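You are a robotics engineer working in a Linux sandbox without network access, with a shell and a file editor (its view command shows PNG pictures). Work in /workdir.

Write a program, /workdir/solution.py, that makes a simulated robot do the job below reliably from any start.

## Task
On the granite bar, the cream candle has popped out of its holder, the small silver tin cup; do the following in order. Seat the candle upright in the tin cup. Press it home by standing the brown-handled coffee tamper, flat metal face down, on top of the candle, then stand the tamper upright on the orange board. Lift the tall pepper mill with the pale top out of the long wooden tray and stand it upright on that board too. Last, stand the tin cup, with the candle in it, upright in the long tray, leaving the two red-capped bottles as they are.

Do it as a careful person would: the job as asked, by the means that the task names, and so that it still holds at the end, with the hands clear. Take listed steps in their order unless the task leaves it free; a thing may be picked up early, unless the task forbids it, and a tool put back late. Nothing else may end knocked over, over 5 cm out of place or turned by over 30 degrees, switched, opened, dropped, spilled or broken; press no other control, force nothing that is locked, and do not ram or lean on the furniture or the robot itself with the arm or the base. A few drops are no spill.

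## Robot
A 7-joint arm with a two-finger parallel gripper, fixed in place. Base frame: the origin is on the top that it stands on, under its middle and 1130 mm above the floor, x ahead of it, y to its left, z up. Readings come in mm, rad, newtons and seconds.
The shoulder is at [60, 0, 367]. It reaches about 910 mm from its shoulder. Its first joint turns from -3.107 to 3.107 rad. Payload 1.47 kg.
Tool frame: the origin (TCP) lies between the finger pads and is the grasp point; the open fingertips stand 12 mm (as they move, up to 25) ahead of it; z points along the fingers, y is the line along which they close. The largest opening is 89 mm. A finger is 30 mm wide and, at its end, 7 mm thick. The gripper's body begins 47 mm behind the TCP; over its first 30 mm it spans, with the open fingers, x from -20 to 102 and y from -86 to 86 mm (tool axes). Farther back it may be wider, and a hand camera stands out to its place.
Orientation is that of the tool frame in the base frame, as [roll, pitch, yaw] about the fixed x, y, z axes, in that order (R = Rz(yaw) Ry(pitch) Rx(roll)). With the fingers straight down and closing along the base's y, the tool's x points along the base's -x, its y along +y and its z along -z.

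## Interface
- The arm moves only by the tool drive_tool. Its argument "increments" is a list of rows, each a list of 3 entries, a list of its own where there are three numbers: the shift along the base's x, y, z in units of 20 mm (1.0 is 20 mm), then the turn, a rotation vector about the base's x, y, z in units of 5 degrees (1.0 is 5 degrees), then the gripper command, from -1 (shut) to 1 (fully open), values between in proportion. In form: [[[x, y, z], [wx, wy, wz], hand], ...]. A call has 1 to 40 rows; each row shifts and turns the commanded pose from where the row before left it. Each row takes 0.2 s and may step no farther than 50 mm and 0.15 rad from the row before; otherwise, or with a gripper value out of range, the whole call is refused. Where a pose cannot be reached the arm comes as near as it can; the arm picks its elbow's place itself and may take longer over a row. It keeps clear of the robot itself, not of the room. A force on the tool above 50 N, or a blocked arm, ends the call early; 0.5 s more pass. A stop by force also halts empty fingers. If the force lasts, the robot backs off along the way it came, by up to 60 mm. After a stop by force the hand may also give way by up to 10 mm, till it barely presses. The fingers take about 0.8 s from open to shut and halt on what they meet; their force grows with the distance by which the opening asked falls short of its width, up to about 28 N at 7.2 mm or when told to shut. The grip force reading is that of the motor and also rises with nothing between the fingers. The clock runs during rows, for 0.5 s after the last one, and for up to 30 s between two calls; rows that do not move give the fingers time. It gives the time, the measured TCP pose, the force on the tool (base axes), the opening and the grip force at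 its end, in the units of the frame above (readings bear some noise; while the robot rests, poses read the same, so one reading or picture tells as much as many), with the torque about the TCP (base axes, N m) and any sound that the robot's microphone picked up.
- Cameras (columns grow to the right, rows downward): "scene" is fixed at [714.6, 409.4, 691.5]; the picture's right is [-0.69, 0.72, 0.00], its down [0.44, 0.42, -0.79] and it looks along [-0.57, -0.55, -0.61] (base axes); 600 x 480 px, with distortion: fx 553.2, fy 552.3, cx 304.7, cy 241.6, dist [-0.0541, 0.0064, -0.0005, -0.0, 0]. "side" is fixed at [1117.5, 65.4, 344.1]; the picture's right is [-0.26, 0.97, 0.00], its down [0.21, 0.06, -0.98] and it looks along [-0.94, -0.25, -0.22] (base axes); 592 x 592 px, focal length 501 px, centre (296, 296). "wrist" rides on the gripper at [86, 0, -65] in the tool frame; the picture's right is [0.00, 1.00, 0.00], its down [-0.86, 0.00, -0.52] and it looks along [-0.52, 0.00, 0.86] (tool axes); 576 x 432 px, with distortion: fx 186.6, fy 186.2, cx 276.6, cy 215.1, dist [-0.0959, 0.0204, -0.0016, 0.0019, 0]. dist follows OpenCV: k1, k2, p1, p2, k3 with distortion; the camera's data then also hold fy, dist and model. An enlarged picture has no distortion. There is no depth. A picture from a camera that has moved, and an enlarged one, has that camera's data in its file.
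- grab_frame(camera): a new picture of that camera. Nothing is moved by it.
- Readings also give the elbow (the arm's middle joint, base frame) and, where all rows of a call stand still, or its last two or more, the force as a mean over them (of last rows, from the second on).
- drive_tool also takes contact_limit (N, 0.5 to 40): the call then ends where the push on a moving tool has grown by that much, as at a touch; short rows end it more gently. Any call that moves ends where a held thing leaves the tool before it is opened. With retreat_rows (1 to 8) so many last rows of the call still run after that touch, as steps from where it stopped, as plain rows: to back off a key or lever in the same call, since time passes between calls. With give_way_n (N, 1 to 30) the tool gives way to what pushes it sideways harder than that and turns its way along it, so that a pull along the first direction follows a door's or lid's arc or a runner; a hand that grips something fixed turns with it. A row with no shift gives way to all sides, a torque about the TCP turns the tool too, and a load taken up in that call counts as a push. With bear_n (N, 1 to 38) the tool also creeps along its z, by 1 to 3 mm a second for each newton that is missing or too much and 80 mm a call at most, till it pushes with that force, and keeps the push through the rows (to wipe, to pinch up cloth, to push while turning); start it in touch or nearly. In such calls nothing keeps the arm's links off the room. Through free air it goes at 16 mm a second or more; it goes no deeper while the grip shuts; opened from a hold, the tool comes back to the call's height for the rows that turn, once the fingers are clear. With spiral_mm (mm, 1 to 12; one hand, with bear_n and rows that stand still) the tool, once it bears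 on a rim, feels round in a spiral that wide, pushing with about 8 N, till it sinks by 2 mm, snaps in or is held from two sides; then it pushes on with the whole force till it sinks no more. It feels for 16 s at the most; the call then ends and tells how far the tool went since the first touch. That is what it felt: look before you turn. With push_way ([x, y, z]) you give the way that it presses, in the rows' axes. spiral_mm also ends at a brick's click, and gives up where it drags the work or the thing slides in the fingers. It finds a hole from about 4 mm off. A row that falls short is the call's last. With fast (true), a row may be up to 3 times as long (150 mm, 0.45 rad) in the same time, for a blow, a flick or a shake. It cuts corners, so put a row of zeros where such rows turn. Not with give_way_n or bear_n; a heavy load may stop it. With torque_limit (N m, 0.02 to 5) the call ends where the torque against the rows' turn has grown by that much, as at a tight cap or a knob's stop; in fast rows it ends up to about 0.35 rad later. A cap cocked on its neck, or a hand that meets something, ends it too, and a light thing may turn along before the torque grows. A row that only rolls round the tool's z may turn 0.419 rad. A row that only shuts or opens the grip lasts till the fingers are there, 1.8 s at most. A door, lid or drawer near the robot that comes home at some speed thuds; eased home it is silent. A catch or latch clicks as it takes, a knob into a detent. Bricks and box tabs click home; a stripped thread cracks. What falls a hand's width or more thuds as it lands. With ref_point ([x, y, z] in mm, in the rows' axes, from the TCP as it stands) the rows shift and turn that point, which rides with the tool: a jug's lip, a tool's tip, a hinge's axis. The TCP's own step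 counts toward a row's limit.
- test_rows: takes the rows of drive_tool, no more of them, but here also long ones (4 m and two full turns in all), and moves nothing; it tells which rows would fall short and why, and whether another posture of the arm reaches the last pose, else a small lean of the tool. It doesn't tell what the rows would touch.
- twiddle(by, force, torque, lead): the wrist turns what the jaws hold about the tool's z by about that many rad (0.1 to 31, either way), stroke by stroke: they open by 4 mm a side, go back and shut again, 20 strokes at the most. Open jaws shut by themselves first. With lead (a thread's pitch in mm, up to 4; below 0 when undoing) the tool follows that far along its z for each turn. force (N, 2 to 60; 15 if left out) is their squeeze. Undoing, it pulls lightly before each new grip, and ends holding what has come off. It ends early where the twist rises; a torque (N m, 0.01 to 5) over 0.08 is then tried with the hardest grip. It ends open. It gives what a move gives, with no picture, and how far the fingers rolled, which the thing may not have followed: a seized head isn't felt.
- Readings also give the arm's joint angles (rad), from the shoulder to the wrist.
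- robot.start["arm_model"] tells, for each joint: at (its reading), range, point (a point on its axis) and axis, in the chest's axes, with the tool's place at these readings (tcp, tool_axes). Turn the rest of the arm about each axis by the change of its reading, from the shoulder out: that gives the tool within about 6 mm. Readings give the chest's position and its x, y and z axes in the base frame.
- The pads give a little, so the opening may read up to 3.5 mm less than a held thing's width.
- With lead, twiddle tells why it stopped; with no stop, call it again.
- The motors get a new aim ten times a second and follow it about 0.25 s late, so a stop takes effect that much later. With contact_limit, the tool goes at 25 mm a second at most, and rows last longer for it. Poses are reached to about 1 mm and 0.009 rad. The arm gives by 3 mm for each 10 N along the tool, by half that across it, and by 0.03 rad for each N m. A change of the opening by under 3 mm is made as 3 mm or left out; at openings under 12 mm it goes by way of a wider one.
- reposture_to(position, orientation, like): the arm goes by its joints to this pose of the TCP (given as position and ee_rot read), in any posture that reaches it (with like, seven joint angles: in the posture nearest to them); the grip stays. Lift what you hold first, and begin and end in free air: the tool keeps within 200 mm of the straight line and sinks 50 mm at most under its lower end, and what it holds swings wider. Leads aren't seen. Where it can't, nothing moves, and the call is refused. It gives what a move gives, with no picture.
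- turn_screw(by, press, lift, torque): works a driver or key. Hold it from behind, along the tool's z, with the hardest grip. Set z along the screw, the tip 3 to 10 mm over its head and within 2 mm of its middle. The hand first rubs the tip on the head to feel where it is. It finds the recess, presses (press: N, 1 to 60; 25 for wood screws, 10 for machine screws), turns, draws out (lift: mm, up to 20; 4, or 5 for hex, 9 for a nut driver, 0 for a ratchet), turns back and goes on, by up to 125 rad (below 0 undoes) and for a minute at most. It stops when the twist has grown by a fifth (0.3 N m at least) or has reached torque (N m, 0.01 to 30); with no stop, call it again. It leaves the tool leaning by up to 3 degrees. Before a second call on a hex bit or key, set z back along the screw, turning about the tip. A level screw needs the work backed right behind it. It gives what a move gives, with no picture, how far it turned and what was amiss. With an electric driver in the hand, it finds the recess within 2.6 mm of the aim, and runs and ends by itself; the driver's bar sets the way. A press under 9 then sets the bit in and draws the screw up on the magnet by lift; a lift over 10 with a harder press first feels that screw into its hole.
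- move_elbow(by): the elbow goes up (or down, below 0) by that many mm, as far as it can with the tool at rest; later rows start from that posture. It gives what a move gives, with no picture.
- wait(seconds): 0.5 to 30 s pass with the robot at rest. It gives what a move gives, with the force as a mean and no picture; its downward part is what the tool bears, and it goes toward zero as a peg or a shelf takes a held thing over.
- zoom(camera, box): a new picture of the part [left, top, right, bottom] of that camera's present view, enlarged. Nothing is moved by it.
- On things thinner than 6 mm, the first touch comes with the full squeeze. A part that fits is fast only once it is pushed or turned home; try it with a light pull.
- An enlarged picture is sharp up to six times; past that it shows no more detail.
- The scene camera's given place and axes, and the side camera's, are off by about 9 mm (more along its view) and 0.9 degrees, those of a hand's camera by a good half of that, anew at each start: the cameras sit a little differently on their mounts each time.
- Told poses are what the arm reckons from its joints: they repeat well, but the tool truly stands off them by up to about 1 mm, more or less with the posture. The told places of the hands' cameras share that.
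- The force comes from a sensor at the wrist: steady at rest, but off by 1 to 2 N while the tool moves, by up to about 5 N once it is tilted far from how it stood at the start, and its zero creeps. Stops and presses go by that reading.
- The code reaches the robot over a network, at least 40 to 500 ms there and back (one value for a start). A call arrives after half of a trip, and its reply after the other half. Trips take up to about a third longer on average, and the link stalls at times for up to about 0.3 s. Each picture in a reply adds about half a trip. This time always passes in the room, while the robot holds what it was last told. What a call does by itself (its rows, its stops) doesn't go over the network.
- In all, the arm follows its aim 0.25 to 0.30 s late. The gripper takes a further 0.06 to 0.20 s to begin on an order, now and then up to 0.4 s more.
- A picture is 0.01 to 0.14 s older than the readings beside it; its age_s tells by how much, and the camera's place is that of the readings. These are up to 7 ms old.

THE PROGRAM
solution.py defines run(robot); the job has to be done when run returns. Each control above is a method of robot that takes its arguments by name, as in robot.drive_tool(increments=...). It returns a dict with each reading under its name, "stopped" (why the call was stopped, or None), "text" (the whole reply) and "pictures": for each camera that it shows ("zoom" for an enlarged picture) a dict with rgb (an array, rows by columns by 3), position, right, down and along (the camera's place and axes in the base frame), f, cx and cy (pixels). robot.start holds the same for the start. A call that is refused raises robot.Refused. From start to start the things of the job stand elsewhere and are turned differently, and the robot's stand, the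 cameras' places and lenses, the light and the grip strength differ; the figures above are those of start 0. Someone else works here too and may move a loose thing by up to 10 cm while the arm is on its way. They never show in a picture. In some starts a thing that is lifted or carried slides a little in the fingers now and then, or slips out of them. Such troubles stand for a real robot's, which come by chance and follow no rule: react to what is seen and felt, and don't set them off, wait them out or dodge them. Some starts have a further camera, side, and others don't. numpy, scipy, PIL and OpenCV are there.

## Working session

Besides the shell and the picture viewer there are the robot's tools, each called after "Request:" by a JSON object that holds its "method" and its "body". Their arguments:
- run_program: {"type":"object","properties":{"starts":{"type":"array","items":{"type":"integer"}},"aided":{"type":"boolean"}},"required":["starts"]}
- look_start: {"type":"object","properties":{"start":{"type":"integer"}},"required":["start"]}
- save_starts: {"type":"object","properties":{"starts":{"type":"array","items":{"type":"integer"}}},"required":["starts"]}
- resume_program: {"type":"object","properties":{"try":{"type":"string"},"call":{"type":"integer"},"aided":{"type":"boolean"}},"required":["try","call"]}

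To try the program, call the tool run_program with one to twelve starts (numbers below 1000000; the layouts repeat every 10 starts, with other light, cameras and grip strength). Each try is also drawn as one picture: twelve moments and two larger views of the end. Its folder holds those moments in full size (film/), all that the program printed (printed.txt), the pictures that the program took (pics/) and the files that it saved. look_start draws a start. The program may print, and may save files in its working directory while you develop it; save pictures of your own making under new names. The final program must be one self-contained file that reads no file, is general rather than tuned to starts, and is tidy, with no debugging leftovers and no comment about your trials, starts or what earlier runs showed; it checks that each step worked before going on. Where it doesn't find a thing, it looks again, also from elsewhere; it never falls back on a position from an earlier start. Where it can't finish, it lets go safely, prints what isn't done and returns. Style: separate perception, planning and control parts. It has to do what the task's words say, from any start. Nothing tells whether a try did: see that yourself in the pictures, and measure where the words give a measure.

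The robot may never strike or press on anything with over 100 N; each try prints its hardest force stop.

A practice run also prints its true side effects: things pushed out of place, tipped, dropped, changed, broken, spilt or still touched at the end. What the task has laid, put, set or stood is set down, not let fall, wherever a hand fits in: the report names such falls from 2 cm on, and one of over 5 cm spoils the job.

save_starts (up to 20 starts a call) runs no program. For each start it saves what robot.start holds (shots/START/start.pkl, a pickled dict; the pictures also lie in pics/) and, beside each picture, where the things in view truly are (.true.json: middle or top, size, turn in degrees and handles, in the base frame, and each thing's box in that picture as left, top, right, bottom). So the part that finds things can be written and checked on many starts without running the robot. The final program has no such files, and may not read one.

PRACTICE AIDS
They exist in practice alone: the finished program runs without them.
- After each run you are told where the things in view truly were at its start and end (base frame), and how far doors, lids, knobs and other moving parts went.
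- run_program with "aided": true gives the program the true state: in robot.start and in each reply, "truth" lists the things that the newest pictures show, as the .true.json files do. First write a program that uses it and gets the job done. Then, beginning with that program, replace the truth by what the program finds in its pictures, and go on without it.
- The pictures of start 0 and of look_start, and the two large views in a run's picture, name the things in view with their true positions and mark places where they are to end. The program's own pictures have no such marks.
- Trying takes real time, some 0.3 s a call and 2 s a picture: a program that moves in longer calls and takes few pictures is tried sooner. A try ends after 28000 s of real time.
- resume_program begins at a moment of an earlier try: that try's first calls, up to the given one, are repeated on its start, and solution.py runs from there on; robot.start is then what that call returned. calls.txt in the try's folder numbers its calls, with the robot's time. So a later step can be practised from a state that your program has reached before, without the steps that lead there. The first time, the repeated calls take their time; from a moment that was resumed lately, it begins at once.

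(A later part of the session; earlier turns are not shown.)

```bash
cd /workdir && ls && ls runs | tail -20 && wc -l src/*.py && cat build.sh && sed -n 1,400p runs/020_start41/calls.txt | cut -c1-200 | sed -n 100,200p
```

```text
__pycache__
build.sh
cases.py
data.py
ed.py
exp1.py
exp2.py
exp3.py
exp4.py
lg.sh
log.txt
mlib.py
mont.py
offl.py
pics
replay.py
runs
sb.sh
shots
solution.py
src
src_bak_010
src_bak_014
start0
t_cal.py
t_cal2.py
t_col.py
t_per.py
t_prof.py
tmp
viz.py
017_start22
018_start22
018_start24
018_start25
018_start29
018_start31
019_start34
019_start35
019_start36
019_start37
019_start38
019_start39
020_start40
020_start41
020_start42
020_start43
020_start44
020_start45
020_start46
020_start47
  378 src/a_models.py
  358 src/b_perception.py
  197 src/c_eyes.py
  244 src/d_planning.py
   54 src/dev.py
  376 src/e_control.py
  121 src/f_job.py
    8 src/t_again.py
   29 src/t_drop.py
 1765 total
#!/bin/bash
cd /workdir
if [ "$1" = final ]; then cat src/[a-f]_*.py | grep -v '#DEV' > solution.py
else cat src/[a-f]_*.py src/dev.py $1 > solution.py; fi
python3 -m py_compile solution.py
100 232.6 s drive_tool
101 232.7 s grab_frame
102 236.2 s drive_tool
103 239.7 s drive_tool
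104 241.4 s drive_tool
105 243.9 s drive_tool
106 244.8 s move_elbow
107 246.1 s drive_tool
108 246.3 s grab_frame
109 246.5 s zoom
110 251.3 s drive_tool
111 252.6 s drive_tool
112 252.8 s grab_frame
113 253.0 s test_rows
114 255.0 s drive_tool
115 255.2 s grab_frame
116 259.1 s drive_tool
117 259.3 s grab_frame
118 262.1 s drive_tool
119 262.2 s grab_frame
120 263.7 s drive_tool
121 263.9 s grab_frame
122 266.2 s drive_tool
123 266.3 s grab_frame
124 273.4 s drive_tool
125 273.5 s grab_frame
126 278.9 s drive_tool
127 279.1 s grab_frame
128 284.6 s drive_tool
129 284.8 s grab_frame
130 287.3 s drive_tool
131 288.6 s drive_tool
132 291.1 s drive_tool
133 291.2 s grab_frame
134 291.4 s zoom
135 294.1 s drive_tool
136 298.5 s drive_tool
137 304.4 s drive_tool
138 304.5 s grab_frame
139 304.8 s zoom
140 307.1 s drive_tool
141 307.6 s test_rows
142 310.3 s drive_tool
143 311.6 s drive_tool
144 311.7 s grab_frame
145 315.8 s drive_tool
146 315.9 s grab_frame
147 316.3 s zoom
148 320.7 s drive_tool
149 322.5 s drive_tool
150 322.6 s grab_frame
151 322.9 s test_rows
152 325.5 s drive_tool
153 325.6 s grab_frame
154 331.6 s drive_tool
155 331.7 s grab_frame
156 335.3 s drive_tool
157 335.4 s grab_frame
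158 342.4 s drive_tool
159 342.5 s grab_frame
160 347.4 s drive_tool
161 347.6 s grab_frame
162 348.9 s move_elbow
163 349.7 s drive_tool
164 350.7 s move_elbow
165 351.6 s drive_tool
166 352.5 s move_elbow
167 353.4 s drive_tool
168 354.3 s drive_tool
169 354.4 s grab_frame
170 354.8 s test_rows
171 355.0 s test_rows
172 355.1 s test_rows
173 355.3 s test_rows
174 356.3 s move_elbow
175 357.5 s drive_tool
176 357.7 s grab_frame
177 358.9 s move_elbow
178 360.8 s drive_tool
179 361.8 s move_elbow
180 363.0 s drive_tool
181 364.0 s move_elbow
182 365.1 s drive_tool
183 367.3 s drive_tool
184 368.6 s drive_tool
185 369.6 s move_elbow
186 370.6 s drive_tool
187 371.6 s move_elbow
188 372.5 s drive_tool
189 373.5 s move_elbow
190 374.3 s drive_tool
191 375.3 s move_elbow
192 376.2 s drive_tool
193 377.1 s move_elbow
194 378.0 s drive_tool
195 379.0 s move_elbow
196 379.9 s drive_tool
197 380.8 s move_elbow
198 381.7 s drive_tool
199 382.7 s move_elbow
200 383.5 s drive_tool
```

```bash
cd /workdir && cat src/e_control.py
```

```text
# ====================================================================== control

class Link:
    """The robot's controls, with a refused call turned into a setback."""

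    def __init__(self, robot):
        self._robot, self.start = robot, robot.start

    def __getattr__(self, control):
        def call(**arguments):
            try:
                return getattr(self._robot, control)(**arguments)
            except self._robot.Refused as refusal:
                raise Setback(f"{control} was refused: {refusal}") from refusal
        return call


class Arm:
    """Drives the hand through stances and keeps track of what it was last told."""
    ROW_TIME, ROW_SHIFT, ROW_TURN, MAX_ROWS = 0.2, 20.0, np.radians(5), 40

    def __init__(self, robot):
        self.robot = robot
        self.grip = 1.0
        self._read(robot.start)
        self.aim = self.stance.copy()

    def _read(self, reply):
        self.joints, self.orientation = np.array(reply["joint angles"]), list(reply["ee_rot"])
        position, axes = np.array(reply["position"]), Rotation.from_euler("xyz", self.orientation).as_matrix()
        self.stance = np.r_[position, 0, roll_and_lean(axes[2])]
        turn = axes @ tool_axes(self.stance).T
        roughly = bearing(position) - self.joints[6]
        self.stance[3] = roughly + wrap(np.arctan2(turn[1, 0], turn[0, 0]) - roughly)
        self.opening, self.elbow = reply["grip_width"], np.array(reply["elbow"])
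        self.force = np.array(reply.get("mean force", reply["ft_force"]))
        return reply

    def _rows(self, stances):
        stances = np.vstack([self.aim, stances])
        axes = tool_axes(stances)
        turns = Rotation.from_matrix(axes[1:] @ np.swapaxes(axes[:-1], 1, 2)).as_rotvec() / self.ROW_TURN
        shifts = np.diff(stances[:, :3], axis=0) / self.ROW_SHIFT
        return [[shift.tolist(), turn.tolist(), self.grip] for shift, turn in zip(shifts, turns)]

    def _paced(self, way, speed):
        """One stance for each row along a way, with a gentle start and stop."""
        way, step = np.vstack([self.aim, way]), speed * self.ROW_TIME
        changes = np.diff(way, axis=0)
        rows = np.maximum(np.linalg.norm(changes[:, :3], axis=1) / step,
                          np.abs(changes[:, 3:]).sum(1) / min(0.13, step / 150))
        along = np.r_[0, np.cumsum(rows + 1e-6)]
        paces = np.r_[0.5, np.ones(int(along[-1])), 0.6, 0.25]
        stops = np.cumsum(paces) / paces.sum() * along[-1]
        return np.column_stack([np.interp(stops, along, column) for column in way.T])

    def _drive(self, stances, **options):
        """Go through stances, a row for each; gives those that were not reached, and why if it was a stop."""
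        while len(stances):
            part = stances[:self.MAX_ROWS]
            stop = self._read(self.robot.drive_tool(increments=self._rows(part), **options))["stopped"]
            if stop or self._miss(part[-1]) > 2.5:
                self.aim = self.stance.copy()
                return stances[np.argmin(self._miss(part)):], stop
            self.aim, stances = part[-1] + 0.2 * (self.stance - part[-1]), stances[self.MAX_ROWS:]
        return stances, None

    def _miss(self, stances):
        return np.abs((self.stance - stances) * [1, 1, 1, 70, 70, 70]).max(-1)

    def first_in_reach(self, stances, way_to):
        """The first stance whose way the arm can follow, else the first that it reaches with its elbow elsewhere."""
        awkward = []
        for stance in stances:
            verdict = self.robot.test_rows(increments=self._rows(way_to(stance)))
            if "would fall short" not in verdict:
                return stance
            if "another posture of the arm reaches" in verdict["text"]:
                awkward.append(stance)
        if not awkward:
            raise DeadEnd("the hand finds no clear way to where it is needed")
        return awkward[0]

    def move(self, way, speed=180.0, **options):
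        """Follow a way to its end; where the arm falls short, shift the elbow and go on."""
        end = way[-1]
        for leeway in (70, 20, 0):
            self.raise_elbow(leeway)
            way, stop = self._drive(self._paced(way, speed), **options)
            if stop:
                raise Bump("the hand met something") if "force" in stop else Setback(stop.split(";")[0])
            if not len(way):
                return
        if self._miss(end) > 6:
            raise Setback("the arm fell short of its aim")

    def touch(self, stance, speed, force):
        """Move toward a stance until something is met; tells whether it was."""
        stop = self._drive(self._paced([stance], speed), contact_limit=force)[1]
        if stop and "force" not in stop:
            raise Setback(stop.split(";")[0])
        return bool(stop)

    def _stay(self, rows, **options):
        return self._read(self.robot.drive_tool(increments=[[[0, 0, 0], [0, 0, 0], self.grip]] * rows, **options))

    def bear_down(self, force):
        """Push straight down with this force for a moment; gives by how much the push grew."""
        before = self.force[2]
        self._stay(14, bear_n=force, push_way=[0, 0, -1])
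        self.aim = self.stance.copy()
        return self.force[2] - before

    def set_opening(self, opening):
        self.grip = float(np.clip(2 * opening / FULL_OPENING - 1, -1, 1))
        self._stay(1)

    def raise_elbow(self, leeway):
        """Keep the elbow over the arm's line, away from the stand's pole and from what is beside the robot."""
        if abs(np.cross(level(bearing(self.stance)), self.elbow - SHOULDER)[2]) > leeway:
            self._read(self.robot.move_elbow(by=150))
            self.aim = self.stance.copy()

    def wound_up(self):
        """Whether the first and third joint have turned far against each other, toward their ends."""
        return abs(self.joints[0] - bearing(self.stance)) > 1.9

    def unwind(self):
        """Turn those two joints back. The more upright the upper arm is, the less the hand strays."""
        ahead = bearing(self.stance)
        like = np.r_[ahead, self.joints[1] * np.cos(self.joints[0] - ahead), 0, self.joints[3:]]
        self._read(self.robot.reposture_to(position=self.stance[:3].tolist(), orientation=self.orientation,
                                           like=like.tolist()))
        self.aim = self.stance.copy()


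class Handler:
    """Picks things up, carries them and sets them down, watching each stage."""
    SAFE_SLIP = np.array([10.0, 6.0, 6.0])
    CARRY_TOUCH, LANDING_TOUCH, EMPTY_TOUCH = 2.5, 4.0, 6.0

    def __init__(self, arm, eyes, planner, scene):
        self.arm, self.eyes, self.planner, self.scene = arm, eyes, planner, scene
        self.load = None

    def rise(self):
        """Draw the empty hand back and up to travel height, and put the arm in a handy posture."""
        if self.arm.aim[2] < TRAVEL_HEIGHT - 5:
            ways = [[back, raised(back)] for back in (backed(self.arm.aim, d) for d in (STANDOFF, 35, 0))]
            costs = [self.planner.cramp(np.linspace(*way, 5), self.arm.opening, ()).sum() if self.scene.bar else 0
                     for way in ways]
            self.arm.move(ways[int(np.argmin(costs))], speed=140)
        if self.arm.wound_up():
            with contextlib.suppress(Setback):
                self.arm.move(arc(self.arm.aim, UNWINDING_STANCE))
                self.arm.unwind()

    def travel(self, stance):
        self.rise()
        self.arm.move(arc(self.arm.aim, raised(stance)))
        if stance[2] < TRAVEL_HEIGHT:
            self._descend([stance])

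    def _descend(self, way):
        """Go down among the things with the empty hand, slowly enough to stop at a light touch."""
        self.arm.move(way, speed=70, contact_limit=self.EMPTY_TOUCH)

    def pick(self, shape, goal):
        """Grip a thing in a way that lets it be set down on the goal."""
        def way_to(grasp):
            return arc(self.arm.aim, way_in(grasp)[0]) + way_in(grasp)[1:]

        self.rise()
        hold, grasps = self.planner.grasps(shape, goal)
        way = way_in(self.arm.first_in_reach(grasps[:25], way_to))
        self.travel(way[0])
        self.arm.set_opening(hold.opening)
        self.eyes.check_scene(self.eyes.look())
        self._descend(way[1:3])
        view = self.eyes.look()
        self.eyes.check_scene(view, without=[shape])
        self.eyes.measure(shape, view)
        self.grip(shape, hold)

    def grip(self, shape, hold):
        """From just before a thing, close in on it and shut the fingers."""
        pose = self.scene.poses[shape]
        grasp = grasp_stance(shape, pose, hold, self.arm.aim[3:])
        self.arm.move(way_in(grasp)[2:], speed=25, contact_limit=self.EMPTY_TOUCH)
        self.arm.set_opening(0)
        if abs(self.arm.opening - hold.width) > 8:
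            self.arm.set_opening(hold.opening)
            raise Setback(f"the fingers did not shut on the {shape.name}")
        self.load = Load(shape, pose, self.arm.stance, self.arm.opening, hold.upright)
        self.load.first_look = self.eyes.look(), self.load.pose(self.arm.stance)

    def holds(self):
        return self.load is not None and self.arm.opening > 20

    def _note_load(self):
        if not self.holds():
            raise Setback(f"the {self.load.shape.name} slipped out of the fingers")
        self.scene.poses[self.load.shape] = self.load.pose(self.arm.stance)

    def _watch(self, strict):
        """See how the load sits; if strict, it must still sit well and all round it must be in place."""
        load = self.load
        self._note_load()
        view = self.eyes.look()
        tracked = self.eyes.watch_load(load, view)
        if strict:
            if not tracked or (np.r_[load.slip[0], np.abs(load.slip[1:])] > self.SAFE_SLIP).any():
                raise Setback(f"the {load.shape.name} slid in the fingers")
            self.eyes.check_scene(view, without=[load.shape])

    def carry(self, goal, strict=True):
        """Bring the load to just over the goal; after a touch on the way, look at it and go on a little higher."""
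        for spare in (0, 5, 10, 20, 30):
            try:
                return self._follow_legs(goal, spare, strict)
            except Bump:
                dlog("=== touch")  #DEV
                self._watch(strict)
        raise Bump(f"the {self.load.shape.name} keeps meeting something")

    def _follow_legs(self, goal, spare, strict):
        """Go leg by leg, feeling for touches except on the way up, with a look after each."""
        load, placing = self.load, self._placing(goal)
        first_slip = load.slip
        for leg in self.planner.carry_legs(load, self.arm.aim, placing):
            leg = leg + np.r_[UP * (spare + load.slip[0] - first_slip[0]), 0, 0, 0]
            if len(leg) == 1 and leg[0, 2] > self.arm.aim[2]:
                self.arm.move(leg, speed=70)
            else:
                self.arm.move(leg, speed=70, contact_limit=self.CARRY_TOUCH)
            self._watch(strict)
        if np.abs(load.slip - first_slip)[1:].max() > 1.5:
            self.arm.move([load.resting_stance(np.r_[goal[:2], self.load_height()], placing[3])], speed=70)

    def _placing(self, goal):
        def way_to(stance):
            over = [raised(s, s[2] + 60) for s in (self.arm.aim, stance)]
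            return over[:1] + arc(*over) + way_in(stance)[::-1]
        return self.arm.first_in_reach(self.planner.placings(self.load, goal, self.arm.aim[3])[:4], way_to)

    def load_height(self):
        self._note_load()
        return self.load.shape.lowest(self.scene.poses[self.load.shape])

    def lower(self, goal):
        """Lower the load straight down until it stands; gives how far over the goal it came to rest."""
        down = self.arm.aim.copy()
        down[2] += goal[2] - self.load_height() - 20
        if not self.arm.touch(down, speed=12, force=self.LANDING_TOUCH):
            raise Setback(f"nothing was felt under the {self.load.shape.name}")
        return self.load_height() - goal[2]

    def let_go(self):
        self._note_load()
        self.arm.set_opening(self.load.opening + (10 if self.load.opening > 66 else 20))
        self.load = None

    def step_back(self, shape, goal):
        """Draw the open fingers off a thing, and see that it stands on the goal."""
        self.scene.poses[shape] = shape.standing(goal)
        self.arm.move([backed(self.arm.aim, STANDOFF + 10)], speed=70)
        self.eyes.measure(shape, self.eyes.look(), Eyes.FOUND)

    def put_down(self, goal):
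        """Stand the load on the goal and take the fingers off it."""
        load = self.load
        self.carry(goal)
        if self.lower(goal) > 20:
            raise Setback(f"something is in the way under the {load.shape.name}")
        self.let_go()
        if load.kept_attitude is not None:
            raise Setback(f"the {load.shape.name} had to be laid in the open first")
        self.step_back(load.shape, goal)

    def clear_hand(self):
        """Set what is still held on a free place, or else straight down, and take the hand out of the way."""
        if self.load:
            self.arm.set_opening(0)
        if self.holds():
            self._watch(strict=False)
            with contextlib.suppress(Setback):
                self.carry(self.planner.free_spot(self.load.shape, self.load.pose(self.arm.stance)), strict=False)
            with contextlib.suppress(Setback):
                self.lower(np.zeros(3))
        if self.holds():
            self.let_go()
        self.load = None
        self.rise()


class Scout:
    """Takes the hand camera to where it can find and measure things."""
    SWEEP_X, SWEEP_YS = 300, (-490, -290, -90, 110)

    def __init__(self, hand):
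        self.hand, self.arm, self.eyes, self.planner, self.scene = hand, hand.arm, hand.eyes, hand.planner, hand.scene
        self.stations, self.surveyed = self.SWEEP_YS, False

    def _view_from(self, stance):
        self.hand.travel(stance)
        return self.eyes.look()

    def _overview(self, y, heading=0.0, x=SWEEP_X):
        return self._view_from(np.array([x, y, TRAVEL_HEIGHT, heading, 0, 0]))

    def _survey(self):
        """Map the bar in a sweep along it, and calibrate the camera with two low views over the board."""
        first, *rest = self.SWEEP_YS
        views = [self._overview(y, heading) for y, heading in zip(rest, (-0.5, 0.0, 0.5))]
        self.eyes.map_bar(views)
        self.eyes.map_fixtures(views)
        onward = [y for y in range(200, 420, 20)
                  if self.scene.bar.room(np.linspace(self.arm.aim[:2], [self.SWEEP_X, y])).min() > 170][-1:]
        self.stations = [first, *rest, *onward]
        views += [self._overview(y) for y in [*onward, first]]
        self._map(views)
        board, low_views = self.scene.poses[BOARD], []
        for twist in (-1.5, 1.5):
            stances = np.array([[*board[:2], z, bearing(board) + twist, 0, 0] for z in (170, 230, TRAVEL_HEIGHT)])
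            costs = np.maximum(self.planner.cramp(stances, FULL_OPENING, ()), 3)
            low_views.append(self._view_from(stances[costs.argmin()]))
        self._map(views, low_views)
        dlog("mount", self.eyes.mount[:3], np.degrees(self.eyes.mount[3:]))  #DEV
        self.surveyed = True

    def _map(self, views, low_views=()):
        self.eyes.map_bar([*views, *low_views])
        self._find_things(views)
        self.eyes.map_fixtures([*views, *low_views])

    def _find_things(self, views):
        """Find all things afresh; for one that doesn't show, look again from elsewhere."""
        self.scene.poses.clear()
        missing = self.eyes.find_all(views, may_have_fallen=self.surveyed)
        for (x, heading), y in itertools.product(((380, 0.9), (240, -0.9)), self.stations):
            if missing:
                views.append(self._overview(y, heading, x))
                missing = self.eyes.find_all(views, may_have_fallen=True)
        if missing:
            raise DeadEnd(f"the {missing[0]} is nowhere to be seen")

    def look_round(self):
        self.hand.rise()
        self.arm.set_opening(FULL_OPENING)
        if self.surveyed:
            nearest_first = sorted(self.stations, reverse=bool(self.arm.aim[1] > np.mean(self.stations)))
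            self._find_things([self._overview(y) for y in nearest_first])
        else:
            self._survey()

    def inspect(self, shape, side=(0, 0)):
        """Measure a thing from close over it, or more from the side of this level direction; gives the view."""
        spot = self.scene.poses[shape][:2] + np.multiply(side, 80)
        stances = np.array([[*spot, z, bearing(spot) + twist, 0, 0]
                            for z in (150, 220, TRAVEL_HEIGHT) for twist in np.arange(-8, 9) / 4])
        costs = self.planner.cramp(stances, self.arm.opening, ()) + stances[:, 2] / 20
        best = stances[np.argmin(costs - 10 * level(stances[:, 3])[:, :2] @ side)]
        return self.eyes.measure(shape, self._view_from(best))

    def find_wick(self):
        """Look at both ends of the fallen candle, and let its axis point to the one with the wick."""
        poses, contrasts, flip = self.scene.poses, [], [1, 1, 1, -1, -1, -1]
        for _ in range(2):
            poses[CANDLE] = poses[CANDLE] * flip
            view = self.inspect(CANDLE, side=poses[CANDLE][3:5])
            contrasts.append(wick_contrast(view, poses[CANDLE]))
        dlog("wick", np.array(contrasts))  #DEV
        if contrasts[0] > contrasts[1]:
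            poses[CANDLE] = poses[CANDLE] * flip
```

```bash
cd /workdir && cat src/d_planning.py src/f_job.py src/dev.py
```

```text
# ===================================================================== planning

TRAVEL_HEIGHT = 350.0
UNWINDING_STANCE = np.array([429.0, -201.0, 380.0, -0.5, 0.0, 0.0])  # the upper arm is all but upright
STANDOFF = 75.0
GAP_OVER_BAR, GAP_OVER_THINGS = 16.0, 21.0
LEG = 140.0
MAX_TWIST = 2.4
TOO_CLOSE = 1e4  # the cost of each mm by which the hand lacks its least gap
IMPOSSIBLE = 4 * TOO_CLOSE


class Hold(NamedTuple):
    """Where a thing is gripped: the height on it, how far the fingertips go past that, and its width there."""
    height: float
    depth: float
    width: float
    upright: bool = True  # whether it is set down upright, or as it lay

    @property
    def opening(self):
        return min(self.width + 28, FULL_OPENING)


STANDING_HOLDS = {CANDLE: Hold(70, 20, 44), CUP: Hold(50, 25, 69), FILLED_CUP: Hold(50, 25, 69),
                  TAMPER: Hold(72, 29, 39.5), MILL: Hold(215, 25, 63)}
FALLEN_HOLDS = {CANDLE: [Hold(45, 12, 44), Hold(35, 10, 44, False)],
                CUP: [Hold(48, 18, 69), Hold(48, 12, 69, False)],
                FILLED_CUP: [Hold(48, 18, 69), Hold(48, 12, 69, False)],
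                TAMPER: [Hold(72, 13, 39.5), Hold(8, 12, 56, False), Hold(72, 10, 39.5, False)],
                MILL: [Hold(212, 18, 63), Hold(120, 14, 60, False), Hold(70, 14, 60, False)]}


def has_fallen(pose):
    return tilt(pose) > 0.7


def backed(stance, distance):
    """The stance drawn back along the fingers."""
    stance = np.array(stance)
    stance[..., :3] -= tool_axes(stance)[..., 2] * distance
    return stance


def raised(stance, height=TRAVEL_HEIGHT):
    stance = np.array(stance)
    stance[..., 2] = np.maximum(stance[..., 2], height)
    return stance


def way_in(stance):
    """The stances from travel height down to this one."""
    back = backed(stance, 2 * STANDOFF)
    return [raised(back), back, backed(stance, STANDOFF), stance]


def arc(start, end):
    """Stances on a way that swings round the arm's column."""
    shares = np.linspace(0, 1, 2 + int(abs(bearing(end) - bearing(start)) // 0.25))[1:, None]
    radius, angle = (one + shares * (other - one) for one, other in (
        [np.linalg.norm(stance[:2] - SHOULDER[:2]) for stance in (start, end)], (bearing(start), bearing(end))))
    stances = start + shares * (end - start)
    stances[:, :2] = SHOULDER[:2] + radius * level(angle[:, 0])[:, :2]
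    return list(stances)


def grasp_stance(shape, pose, hold, attitude):
    """The stance, with this heading, roll and lean, at which the fingers shut on a thing."""
    stance = np.concatenate([np.broadcast_to(shape.point(pose, hold.height), np.shape(attitude)), attitude], -1)
    return backed(stance, fingertip(hold.width) - hold.depth)


class Planner:
    """Chooses grasps, places and ways that keep the hand and its load clear of all else."""

    def __init__(self, scene):
        self.scene = scene

    def cramp(self, stances, opening, without):
        """A cost for each stance that grows as the hand nears things, fixtures, a mishap or the wrist's limits."""
        balls = np.vstack([finger_balls(opening), PALM_BALLS[[0, 6, 7, 13]], BODY_BALLS])
        axes = tool_axes(stances)
        ahead = axes[..., 2]
        wrist = stances[..., :3] - 247 * ahead
        to_elbow = unit(SHOULDER + UP * 290 - wrist)
        knuckle = wrist + 76 * unit(to_elbow - ahead * (to_elbow * ahead).sum(-1, keepdims=True))
        centres = np.concatenate([stances[..., None, :3] + balls[:, :3] @ np.swapaxes(axes, -1, -2),
                                  np.stack([knuckle, knuckle + 100 * to_elbow], -2)], -2)
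        radii = np.r_[balls[:, 3], 55, 50]
        things = np.min([shape.distance(pose, centres) for shape, pose in self.scene.bodies(without)], 0) - radii
        cost = 0
        for gaps, least, wanted in ((things, 1, 8 + 0.8 * radii), (centres[..., 2] - radii, 1, 0.6 * radii),
                                    (self.scene.bar.room(centres) - radii, 10, 50 + radii)):
            cost = cost + (np.maximum(wanted - gaps, 0) ** 2).sum(-1) / 200
            cost = cost + TOO_CLOSE * np.ceil(np.maximum(least - gaps.min(-1), 0))
        for mishap, deterrence in self.scene.mishaps:
            cost = cost + deterrence * np.exp(-np.square((stances - mishap) / [50, 50, 200, 0.4, 0.4, 0.4]).sum(-1))
        twist = np.abs(stances[..., 3] - bearing(stances))
        folded = np.maximum(280 - np.linalg.norm((wrist - SHOULDER)[..., :2], axis=-1), 0)
        return cost + (folded / 55) ** 2 + 0.1 * twist ** 2 + IMPOSSIBLE * (twist > MAX_TWIST)

    def _approach_cost(self, stances, opening, without):
        along = [stances, backed(stances, 35), backed(stances, STANDOFF), backed(stances, 2 * STANDOFF)]
        along += [(along[-1] + raised(along[-1])) / 2]
        return np.max([self.cramp(some, opening, without) for some in along], 0)

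    def grasps(self, shape, goal):
        """The first hold by which a thing can be taken and set on the goal, and its stances, the best first."""
        for hold in FALLEN_HOLDS[shape] if has_fallen(self.scene.poses[shape]) else [STANDING_HOLDS[shape]]:
            stances = self._grasps(shape, hold, goal)
            if stances:
                return hold, stances
        raise DeadEnd(f"there is no room to grip the {shape.name}")

    def _grasps(self, shape, hold, goal):
        pose, without = self.scene.poses[shape], [shape]
        if tilt(pose) > 0.15:
            headings, rolls = np.arctan2(pose[4], pose[3]) + np.array([0, np.pi]), np.radians([-20, -10, 0, 10, 20])
        else:
            headings, rolls = np.arange(24) * np.pi / 12, [0]
        headings = bearing(pose) + wrap(headings - bearing(pose))
        attitudes = np.array(list(itertools.product(headings, rolls, np.radians(np.arange(-60, 61, 10)))))
        stances = grasp_stance(shape, pose, hold, attitudes)
        costs = self._approach_cost(stances, hold.opening, without) + np.abs(attitudes) @ [0, 20, 4]
        body = np.vstack([PALM_BALLS, BODY_BALLS])
        ranked = []
        for k in np.argsort(costs)[:80]:
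            load = Load(shape, pose, stances[k], hold.width, hold.upright)
            if costs[k] < IMPOSSIBLE and (shape.distance(load.seat(), body[:, :3]) - body[:, 3]).min() > 2:
                ranked.append((costs[k] + self._placings(load, goal, stances[k, 3], without)[1].min(), k))
        dlog("grasps", [(round(float(c), 1), np.round(np.degrees(attitudes[k])).tolist()) for c, k in sorted(ranked)[:3]])  #DEV
        return [stances[k] for cost, k in sorted(ranked) if cost < IMPOSSIBLE]

    def _placings(self, load, goal, heading, without):
        turns = np.arange(-18, 19) * np.pi / 12
        stances = load.resting_stance(goal, heading + turns)
        costs = self._approach_cost(stances, min(load.opening + 10, FULL_OPENING), without)
        return stances, costs + 0.3 * np.abs(turns) + 4 * np.square(stances[:, 4:]).sum(1)

    def placings(self, load, goal, heading):
        """Stances at which to stand a load on the goal, the best first."""
        stances, costs = self._placings(load, goal, heading, [load.shape])
        dlog("placings", costs.min(), np.degrees(stances[costs.argmin(), 3:]))  #DEV
        return [stances[k] for k in np.argsort(costs) if costs[k] < IMPOSSIBLE]

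    def _skim(self, load, stances):
        """These stances at the height at which load and fingers just clear what is under them, and a cost for each."""
        held = load.shape.balls(load.seat())
        balls = np.vstack([held, finger_balls(load.opening)])
        centres = stances[..., None, :3] + balls[:, :3] @ np.swapaxes(tool_axes(stances), -1, -2)
        bottoms = centres[..., 2] - balls[:, 3]
        bottoms[..., :len(held)] = load.shape.lowest(load.pose(stances))[..., None]
        floors = np.full(bottoms.shape, GAP_OVER_BAR)
        cost = (np.maximum(70 - self.scene.bar.inset(centres[..., 0, :]), 0) / 30) ** 2
        cost += (np.maximum(60 + load.shape.radius - self.scene.bar.room(centres[..., 0, :]), 0) / 4) ** 2
        for shape, pose in self.scene.bodies([load.shape]):
            gaps = shape.level_distance(pose, centres) - balls[:, 3]
            floors = np.where(gaps < 8, np.maximum(floors, shape.highest(pose) + GAP_OVER_THINGS), floors)
            cost += (np.clip(30 - gaps[..., :len(held)].min(-1), 0, 30) / 15) ** 2
        lift = (floors - bottoms).max(-1)
        return stances + lift[..., None] * np.r_[UP, 0, 0, 0], cost + ((bottoms[..., 0] + lift) / 40) ** 2

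    def carry_legs(self, load, start, end):
        """A low way for a load to over a stance, round things rather than over them, as level and upright legs."""
        def ways(bends, count):
            knots = np.repeat(np.linspace(start, end, 4)[None], len(bends), 0)
            knots[:, 1:3, [0, 1, 3]] += bends.reshape(-1, 2, 3) * [1, 1, 0.004]
            shares = np.linspace(0, 3, 3 * count + 1)
            return np.maximum(1 - np.abs(shares[:, None] - np.arange(4)), 0) @ knots

        def strides(stances):
            return np.linalg.norm(np.diff(stances, axis=-2) * [1, 1, 0, 50, 150, 150], axis=-1)

        def merit(bends):
            stances, cost = self._skim(load, ways(bends, 8))
            cost = 1 + cost + np.minimum(self.cramp(stances, load.opening, [load.shape]), 300)
            steps = strides(stances)
            return -((cost[:, 1:] + cost[:, :-1]) * steps).sum(1) - 0.01 * np.square(steps).sum(1)

        if self.scene.bar.room(start) < 90:  # lift off along the fingers, away from a fixture's knobs
            start = backed(start, 24)
        span = np.linalg.norm((end - start)[:2])
        bends = climb(merit, np.zeros(6), 0.25 * span, rounds=7, batch=64)[0] if span > 30 else np.zeros(6)
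        way = self._skim(load, ways(bends[None], 2 + int(strides(ways(bends[None], 1)).max() // 10))[0])[0]
        if self.cramp(way, load.opening, [load.shape]).max() > IMPOSSIBLE:
            raise Setback(f"there is no clear way for the {load.shape.name}")
        legs, last = [], start
        for flat in np.split(way, np.flatnonzero(np.abs(np.diff(way[:, 2])) > 6) + 1):
            if legs and flat[0, 2] < last[2]:
                last = raised(flat[0], last[2])
                legs[-1] = np.vstack([legs[-1], last])
            legs.append([np.r_[last[:2], flat[0, 2], last[3:]]])
            legs += np.array_split(flat, 1 + int(strides(flat).sum() // LEG))
            last = flat[-1]
        return legs

    def _room(self, points, without):
        """The level distance from points to the nearest low thing and to the nearest tall one."""
        low, tall = np.full(len(points), 1000.0), self.scene.bar.room(points) - 40
        for shape, pose in self.scene.bodies(without):
            gaps = tall if shape.highest(pose) > 150 else low
            np.minimum(gaps, shape.level_distance(pose, points), out=gaps)
        return low, tall

    def _crowding(self, shape, points, without):
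        low, tall = self._room(points, without)
        return (np.maximum(shape.radius + 60 - low, 0) ** 2 + 0.3 * np.maximum(140 - tall, 0) ** 2
                + np.maximum(90 - self.scene.bar.inset(points), 0) ** 2) / 10

    def board_spot(self, shape):
        """A roomy place well within the board. The tamper keeps to the side away from the mill's way."""
        poses = self.scene.poses
        points = self.scene.grounded(lattice(poses[BOARD] - 160, poses[BOARD] + 160, 5).reshape(-1, 3))
        points = points[BOARD.inset(poses[BOARD], points) > shape.radius + 28]
        cost = self._crowding(shape, points, [shape])
        if shape is MILL:
            cost += np.maximum(190 - FILLED_CUP.level_distance(poses[FILLED_CUP], points), 0) ** 2 / 50
            cost += np.maximum(170 - self.scene.bar.inset(points), 0) - BOARD.inset(poses[BOARD], points)
        else:
            cost -= 0.3 * MILL.level_distance(poses[MILL], points)
        return points[cost.argmin()]

    def tray_spot(self):
        """The roomiest place on the tray's middle line."""
        tray = self.scene.poses[TRAY]
        points = self.scene.grounded(tray[:3] + np.outer(np.arange(-110, 111), tray[3:]))
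        to_end = TRAY.half[0] - TRAY.wall - np.abs(np.arange(-110, 111))
        room = np.minimum(to_end, self._room(points, [FILLED_CUP])[1] - 10)
        if room.max() < CUP.radius:
            raise DeadEnd("there is no room for the cup in the tray")
        return points[room.argmax()]

    def free_spot(self, shape, near):
        """A clear place near this point, off the mat and rather off the board, to put a thing on for a while."""
        poses = self.scene.poses
        points = self.scene.grounded(lattice(near - 400, near + 401, 10).reshape(-1, 3))
        edge_gaps = np.minimum(np.abs(BOARD.inset(poses[BOARD], points)),
                               TRAY.level_distance(poses[TRAY], points) - MAT_REACH)
        points = points[edge_gaps > shape.radius + 5]
        cost = self._crowding(shape, points, [shape]) + np.linalg.norm((points - near[:3])[:, :2], axis=1)
        cost += 200 * (points[:, 2] > 0) * (shape is not MILL)
        return points[cost.argmin()]


# ====================================================================== the job

class Job:
    """Does the first step that the scene shows to be open, over and over, till a fresh look round shows none."""
    MAX_ROUNDS, PATIENCE = 40, 14
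    SEAT_FORCE, PRESS_FORCE = 9.0, 25.0

    def __init__(self, robot):
        robot = Link(robot)
        self.scene, self.arm = Scene(), Arm(robot)
        self.eyes, self.planner = Eyes(robot, self.arm, self.scene), Planner(self.scene)
        self.hand = Handler(self.arm, self.eyes, self.planner, self.scene)
        self.scout = Scout(self.hand)
        self.pressed = False

    def stand(self, shape, goal):
        self.hand.pick(shape, goal)
        self.hand.put_down(goal)

    def stand_up(self, shape):
        poses = self.scene.poses
        if shape is CANDLE and abs(poses[CANDLE][5]) < 0.3:
            self.scout.find_wick()
        if shape is FILLED_CUP:
            self.pressed = False  # the fall may have loosened the candle
        self.stand(shape, self.planner.free_spot(shape, poses[BOARD]))

    def stand_on_board(self, shape):
        self.stand(shape, self.planner.board_spot(shape))

    def stand_in_tray(self, shape):
        self.stand(shape, self.planner.tray_spot())

    def bring_down(self, shape, goal):
        """Bring a thing down on the goal and keep hold of it; gives how far over the goal it rests."""
        self.hand.pick(shape, goal)
        self.hand.carry(goal)
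        return self.hand.lower(goal)

    def seat_candle(self):
        poses = self.scene.poses
        self.scout.inspect(CUP)
        floor = CUP.point(poses[CUP], CUP_FLOOR)
        proud = self.bring_down(CANDLE, floor)
        if proud > 35:
            raise Setback("the candle came down on the cup's rim")
        if proud > 4:
            self.arm.bear_down(self.SEAT_FORCE)
        FILLED_CUP.set_proud(max(self.hand.load_height() - floor[2], 0))
        dlog("proud", FILLED_CUP.height - SEATED_HEIGHT)  #DEV
        self.hand.let_go()
        del poses[CANDLE]
        self.hand.step_back(FILLED_CUP, CUP.point(poses.pop(CUP), 0))

    def press_candle(self):
        """Press the candle with the tamper, let the tamper stand on it, take it to the board, and see the result."""
        self.scout.inspect(FILLED_CUP)
        foot = FILLED_CUP.point(self.scene.poses[FILLED_CUP], 0)
        top = foot + UP * SEATED_HEIGHT
        if not -8 < self.bring_down(TAMPER, top) < 30:
            raise Setback("the tamper did not come down on the candle")
        force = self.arm.bear_down(self.PRESS_FORCE)
        proud = max(self.hand.load_height() - top[2], 0)
        dlog("pressed", force, proud)  #DEV
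        self.pressed = force > self.SEAT_FORCE and proud < 6
        self.scene.note_candle(foot, 0 if self.pressed else proud)
        self.hand.let_go()
        self.hand.step_back(TAMPER, foot + UP * FILLED_CUP.height)
        self.hand.grip(TAMPER, STANDING_HOLDS[TAMPER])
        self.hand.put_down(self.planner.board_spot(TAMPER) if self.pressed else self.planner.free_spot(TAMPER, top))
        if not self.pressed or self.eyes.gauge_candle(self.scout.inspect(FILLED_CUP)) > 0:
            self.pressed = False
            raise Setback("the candle is not home yet")

    def open_steps(self):
        """What is still to do, in order, as (words, action)."""
        scene = self.scene
        seated = FILLED_CUP in scene.poses
        self.pressed = self.pressed and seated
        steps = [(not has_fallen(scene.poses[shape]), f"stand the {shape.name} up again", partial(self.stand_up, shape))
                 for shape in FALLEN_HOLDS if shape in scene.poses]
        steps += [
            (seated, "seat the candle in the cup", self.seat_candle),
            (self.pressed, "press the candle home with the tamper", self.press_candle),
            (scene.stands_on(TAMPER, BOARD), "stand the tamper on the board", partial(self.stand_on_board, TAMPER)),
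            (scene.stands_on(MILL, BOARD), "stand the pepper mill on the board", partial(self.stand_on_board, MILL)),
            (seated and scene.stands_on(FILLED_CUP, TRAY), "stand the cup with the candle in the tray",
             partial(self.stand_in_tray, FILLED_CUP))]
        return [(words, action) for done, words, action in steps if not done]

    def run(self):
        left, patience, unsure = ["the whole job"], self.PATIENCE, True
        for _ in range(self.MAX_ROUNDS):
            try:
                if unsure:
                    self.hand.clear_hand()
                    self.scout.look_round()
                steps = self.open_steps()
                if unsure and not steps:
                    print("The job is done.")
                    return
                left, unsure = [words for words, _ in steps] or ["the last check"], not steps
                if steps:
                    dlog("=== STEP", steps[0][0])  #DEV
                    steps[0][1]()
            except Setback as setback:
                print(f"Setback: {setback}")
                dlog("=== SETBACK", setback)  #DEV
                self.scene.mishaps.append((self.arm.stance, setback.deterrence))
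                patience, unsure = patience - setback.weight, True
                if patience < 0:
                    break
        with contextlib.suppress(Setback):
            self.hand.clear_hand()
        print("Not done: " + "; ".join(left))


def run(robot):
    Job(robot).run()


# ---------------------------------------------------------------- dev harness
import pickle as _pickle, time as _time, traceback as _tb
_LOG = open('log.txt', 'w', buffering=1)
def dlog(*a):
    print(*[np.round(x, 2) if isinstance(x, (np.ndarray, float, np.floating)) else x for x in a], file=_LOG)
class _Spy:
    NAMES = ['candle', 'tin cup', 'tamper', 'pepper pot', 'orange board', 'wooden tray']
    STD = ('clock','position','ee_rot','ft_force','moment','grip_width','gripper_force','joint angles','elbow','chest position','chest axes',"joints allow a turn about the tool's z of",'mean force')
    def __init__(s, robot):
        s._r = robot; s.start = robot.start; s.Refused = robot.Refused; s.rec = []; s.truth = {}; s.seen = {}; s.n = 0
        s._note('start', {}, robot.start)
    def _note(s, name, kw, rep):
        slim = dict(rep); slim['pictures'] = {c: {k: v for k, v in p.items() if k != 'rgb'} for c, p in rep.get('pictures', {}).items()}
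        for t in rep.get('truth') or []: s.truth[t['name']] = t
        s.rec.append((name, kw, slim, dict(s.truth)))
        if 'position' in rep:
            extra = [l[:110] for l in rep['text'].split('\n') if l.split(':')[0] not in s.STD]
            dlog(' #%d' % s.n, name[:6], len(kw.get('increments', [])), {k: v for k, v in kw.items() if k != 'increments'} or '', 't', rep['clock'], rep['position'], 'F', rep.get('mean force', rep['ft_force']), 'w', rep['grip_width'], rep['gripper_force'], extra or '')
        elif name == 'test_rows':
            dlog(' #%d' % s.n, 'test', rep['text'][:150].replace('\n', ' | '))
        for n in s.NAMES:
            t = s.truth.get(n)
            if t:
                k = (t['centre'], t['tilt'])
                if s.seen.get(n) != k: dlog('      T', n, *k); s.seen[n] = k
    def __getattr__(s, name):
        def call(**kw):
            s.n += 1
            try:
                rep = getattr(s._r, name)(**kw)
            except s.Refused as e:
                dlog(' #%d' % s.n, name, 'REFUSED', e); s.rec.append((name, kw, str(e), dict(s.truth))); raise
            s._note(name, kw, rep)
            return rep
        return call
_run = run
def run(robot):
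    global SPY
    SPY = _Spy(robot); t = _time.process_time()
    try:
        _run(SPY)
    except BaseException:
        dlog(_tb.format_exc()); raise
    finally:
        dlog('cpu', _time.process_time() - t)
        _pickle.dump(SPY.rec, open('rec.pkl', 'wb'))
_TN = {'candle': 'candle', 'tin cup': 'tin cup', 'tamper': 'tamper', 'pepper mill': 'pepper pot', 'orange board': 'orange board', 'long tray': 'wooden tray'}
def terr(shape, pose):
    t = SPY.truth.get(_TN.get(shape.name))
    if shape is FILLED_CUP: t = SPY.truth.get('tin cup'); pose = FILLED_CUP.point(pose, 25.3)
    return '' if not t else 'ERR %s' % np.round(pose[:3] - t['centre'], 1)
np.set_printoptions(suppress=True, linewidth=200)
```

```bash
cd /workdir && ls runs/020_start41 runs/020_start41/film && cat runs/020_start41/printed.txt | head -30 && cp solution.py tmp/solution_020.py && cp -r src src_bak_020 && cat tmp/q12.py
```

```text
runs/020_start41:
calls.txt
film
film.png
pics
printed.txt
solution.py

runs/020_start41/film:
00_0s.png
01_20s.png
02_59s.png
03_89s.png
04_115s.png
05_152s.png
06_183s.png
07_233s.png
08_273s.png
09_321s.png
10_400s.png
11_452s.png
Setback: the arm fell short of its aim
Setback: the arm fell short of its aim
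Setback: the arm fell short of its aim
Setback: the arm fell short of its aim
Setback: the arm fell short of its aim
Setback: the arm fell short of its aim
Setback: the arm fell short of its aim
Setback: the arm fell short of its aim
Setback: the arm fell short of its aim
Setback: the arm fell short of its aim
Setback: the arm fell short of its aim
Setback: the arm fell short of its aim
Setback: the arm fell short of its aim
Setback: the arm fell short of its aim
Setback: the arm fell short of its aim
Not done: stand the pepper mill on the board; stand the cup with the candle in the tray
import sys,glob,json,os,cv2,numpy as np
run,a,b=sys.argv[1],int(sys.argv[2]),int(sys.argv[3])
fs=sorted(glob.glob(f'runs/{run}/pics/*_wrist.png')); im=[]
T=np.column_stack([[0,1,0],[-0.856,0,-0.517],[-0.517,0,0.856]]); o=[]
for k,f in enumerate(fs):
    p=json.load(open(f[:-4]+'.json')); R=np.column_stack([p['right'],p['down'],p['along']])@T.T; t=np.round(np.array(p['position'])-R@[86,0,-65]).astype(int)
    o.append('%d:%d,%d,%d'%(k,*t))
    if a<=k<b:
        i=cv2.resize(cv2.imread(f),(384,288)); cv2.putText(i,o[-1],(4,280),0,0.6,(0,0,255),2); im.append(i)
print(' '.join(o))
if im:
    im+=[im[0]*0]*(-len(im)%4); cv2.imwrite('tmp/m_%s.png'%run,np.vstack([np.hstack(im[i:i+4]) for i in range(0,len(im),4)]))
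```

```bash
cd /workdir && python3 tmp/q12.py 020_start41 0 0 | tr ' ' '\n' | tail -22 | tr '\n' ' '; cat > solution.py <<'E'
def run(robot):
    print(robot.start["text"])
    for rows in ([[[0,0,2],[0,0,0],-1]], [[[1,0,0],[0,0,0],-1]], [[[0,1,0],[0,0,0],-1]], [[[-1,0,0],[0,0,0],-1]]):
        print(rows, robot.test_rows(increments=rows)["text"])
    print([ (j['range']) for j in robot.start["arm_model"]["joints"]] if "arm_model" in robot.start and "joints" in robot.start["arm_model"] else robot.start.get("arm_model"))
E
```

```text
33:130,-274,204 34:122,-264,141 35:121,-264,162 36:187,-231,161 37:187,-230,116 38:196,-227,116 39:195,-226,85 40:313,-141,83 41:349,-35,83 42:370,77,83 43:380,66,155 44:121,-264,219 45:294,-412,370 46:283,-405,296 47:271,-399,221 48:271,-398,288 49:273,-281,288 50:272,-281,224 51:277,-132,224 52:273,-46,224 53:272,-44,224 54:273,-44,227 
```

Request:
{"method": "resume_program", "body": {"try": "020_start41", "call": 163}}

```text
start 41: the program ran to its end; ended at 350 s after 4 calls; force stops 0; side effects: pepper mill is still touched; picture: runs/021_start41/film.png
truly, at the start (base frame, mm): candle middle [466.0, -248.0, 35.0], turned 126.0 degrees; tin cup middle [118.0, -263.0, 25.0], turned 137.0 degrees; tamper middle [418.0, 211.0, 43.0], turned 102.0 degrees; orange board middle [294.0, 11.0, 2.0], turned -71.0 degrees; pepper pot middle [271.0, -400.0, 136.0], turned 90.0 degrees; wooden tray middle [270.0, -480.0, 31.0], turned 90.0 degrees; vinegar bottle middle [271.0, -495.0, 130.0], turned -105.0 degrees; vinegar bottle middle [271.0, -575.0, 130.0], turned -143.0 degrees; straw mat middle [301.0, -468.0, 2.0], its own corners [[403.0, -703.0, 2.0], [401.0, -246.0, 2.0], [204.0, -237.0, 2.0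], [206.0, -694.0, 2.0]], 100% lying open; napkin dispenser middle [290.0, -825.0, 75.0], turned 0.0 degrees
truly, at the end (base frame, mm): candle middle [118.0, -264.0, 39.0], turned 127.0 degrees; tin cup middle [118.0, -264.0, 25.0], turned 137.0 degrees; tamper middle [369.0, 77.0, 47.0], turned 104.0 degrees; orange board middle [294.0, 11.0, 2.0], turned -71.0 degrees; pepper pot middle [272.0, -45.0, 139.0], turned 100.0 degrees; wooden tray middle [270.0, -480.0, 31.0], turned 90.0 degrees; microwave power dial middle [398.0, 321.0, 212.0], turned to 180.0 degrees (shut 0.0, open 180.0); microwave timer dial middle [398.0, 321.0, 106.0], turned to -0.0 degrees (shut 0.0, open 300.0); microwave door middle [159.0, 348.0, 154.0], turned to 0.0 degrees (shut 0.0, open 100.0)
truly, parts that move: microwave power dial turns from 0 (shut) to 180 (open) degrees: 180 at the start, 180 to 180 on the way, 180 at the end; microwave timer dial turns from 0 (shut) to 300 (open) degrees: -0 at the start, -0 to -0 on the way, -0 at the end; microwave door turns from 0 (shut) to 100 (open) degrees: 0 at the start, 0 to 0 on the way, 0 at the end; bottle cooler left lid slides from 0 (shut) to 470 (open) mm: 460 at the start, 460 to 460 on the way, 460 at the end; bottle cooler right lid slides from 0 (shut) to 470 (open) mm: 0 at the start, 0 to 0 on the way, 0 at the end
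clock: 349.7
position: [271.1, -44.7, 224.5]
ee_rot: [-3.142, 0.173, -0.351]
ft_force: [0.3, 0.5, -2.9]
moment: [-0.05, 0.04, 0.01]
grip_width: 63.2
gripper_force: 21.0
joint angles: [-0.897, -0.799, 0.689, 2.859, 0.501, 1.194, -0.311]
elbow: [-26.8, 163.0, 599.9]
out of reach, approached as far as the arm can: row 1 (row 1: the arm would meet the robot's body; short by 3.0 mm and 0.0 rad)
joints allow a turn about the tool's z of: [0.349, 0.0]
chest position: [-0.1, -0.0, 367.0]
chest axes: [[1.0, 0.0, 0.0], [0.0, 1.0, 0.0], [0.0, 0.0, 1.0]]
[[[0, 0, 2], [0, 0, 0], -1]] would fall short: row 1 (row 1: the arm would meet the robot's body; short by 37.0 mm and 0.0 rad; another posture of the arm reaches the last pose)
[[[1, 0, 0], [0, 0, 0], -1]] every row is in reach
[[[0, 1, 0], [0, 0, 0], -1]] would fall short: row 1 (row 1: the arm would meet the robot's body; short by 19.0 mm and 0.0 rad; another posture of the arm reaches the last pose)
[[[-1, 0, 0], [0, 0, 0], -1]] would fall short: row 1 (row 1: the arm would meet the robot's body; short by 19.0 mm and 0.0 rad; another posture of the arm reaches the last pose)
{'at': [-1.20916, 0.08395, -0.03107, 2.02179, 0.00297, 1.03638, 1.89822], 'range': [[-3.05433, 3.05433], [-2.02458, 2.05949], [-3.05433, 3.05433], [-0.05236, 3.15905], [-3.05433, 3.05433], [-1.65806, 3.10669], [-3.05433, 3.05433]], 'point': [[60.0, 0.0, 0.0], [60.0, 0.0, 0.0], [68.7, -23.0, 292.0], [85.7, -72.5, 287.6], [193.9, -388.6, 179.7], [193.9, -388.6, 179.7], [218.4, -460.5, 82.6]], 'axis': [[0.0, 0.0, 1.0], [0.9353, 0.3537, 0.0], [0.0297, -0.0785, 0.9965], [0.9459, 0.3246, -0.0026], [0.278, -0.8141, -0.5098], [0.9463, 0.3232, -0.0001], [-0.0003, 0.0005, -1.0]], 'slides': [False, False, False, False, False, False, False], 'tcp': [218.4, -460.4, -67.2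], 'tool_axes': [[-1.0, -0.0016, 0.0003], [-0.0016, 1.0, 0.0005], [-0.0003, 0.0005, -1.0]]}
```

View /workdir/runs/020_start41/film/10_400s.png

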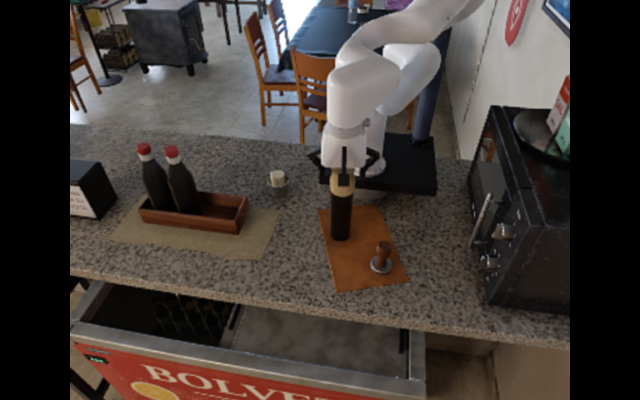

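```bash
cd /workdir && cat > solution.py <<'E'
def show(tag, r):
    print(tag, r["position"], r["joint angles"], r["elbow"], [l for l in r["text"].split("\n") if l.split(":")[0] not in ('clock','position','ee_rot','ft_force','moment','grip_width','gripper_force','joint angles','elbow','chest position','chest axes',"joints allow a turn about the tool's z of",'mean force')])
def run(robot):
    up = [[[0,0,2],[0,0,0],-1]]*3
    show("start", robot.start)
    for by in (150, -20, -20, -40, 150):
        try:
            show(by, robot.move_elbow(by=by))
        except robot.Refused as e:
            print(by, e)
        print("   ", robot.test_rows(increments=up)["text"])
E
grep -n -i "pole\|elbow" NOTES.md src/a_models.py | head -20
```

```text
(no output)
```

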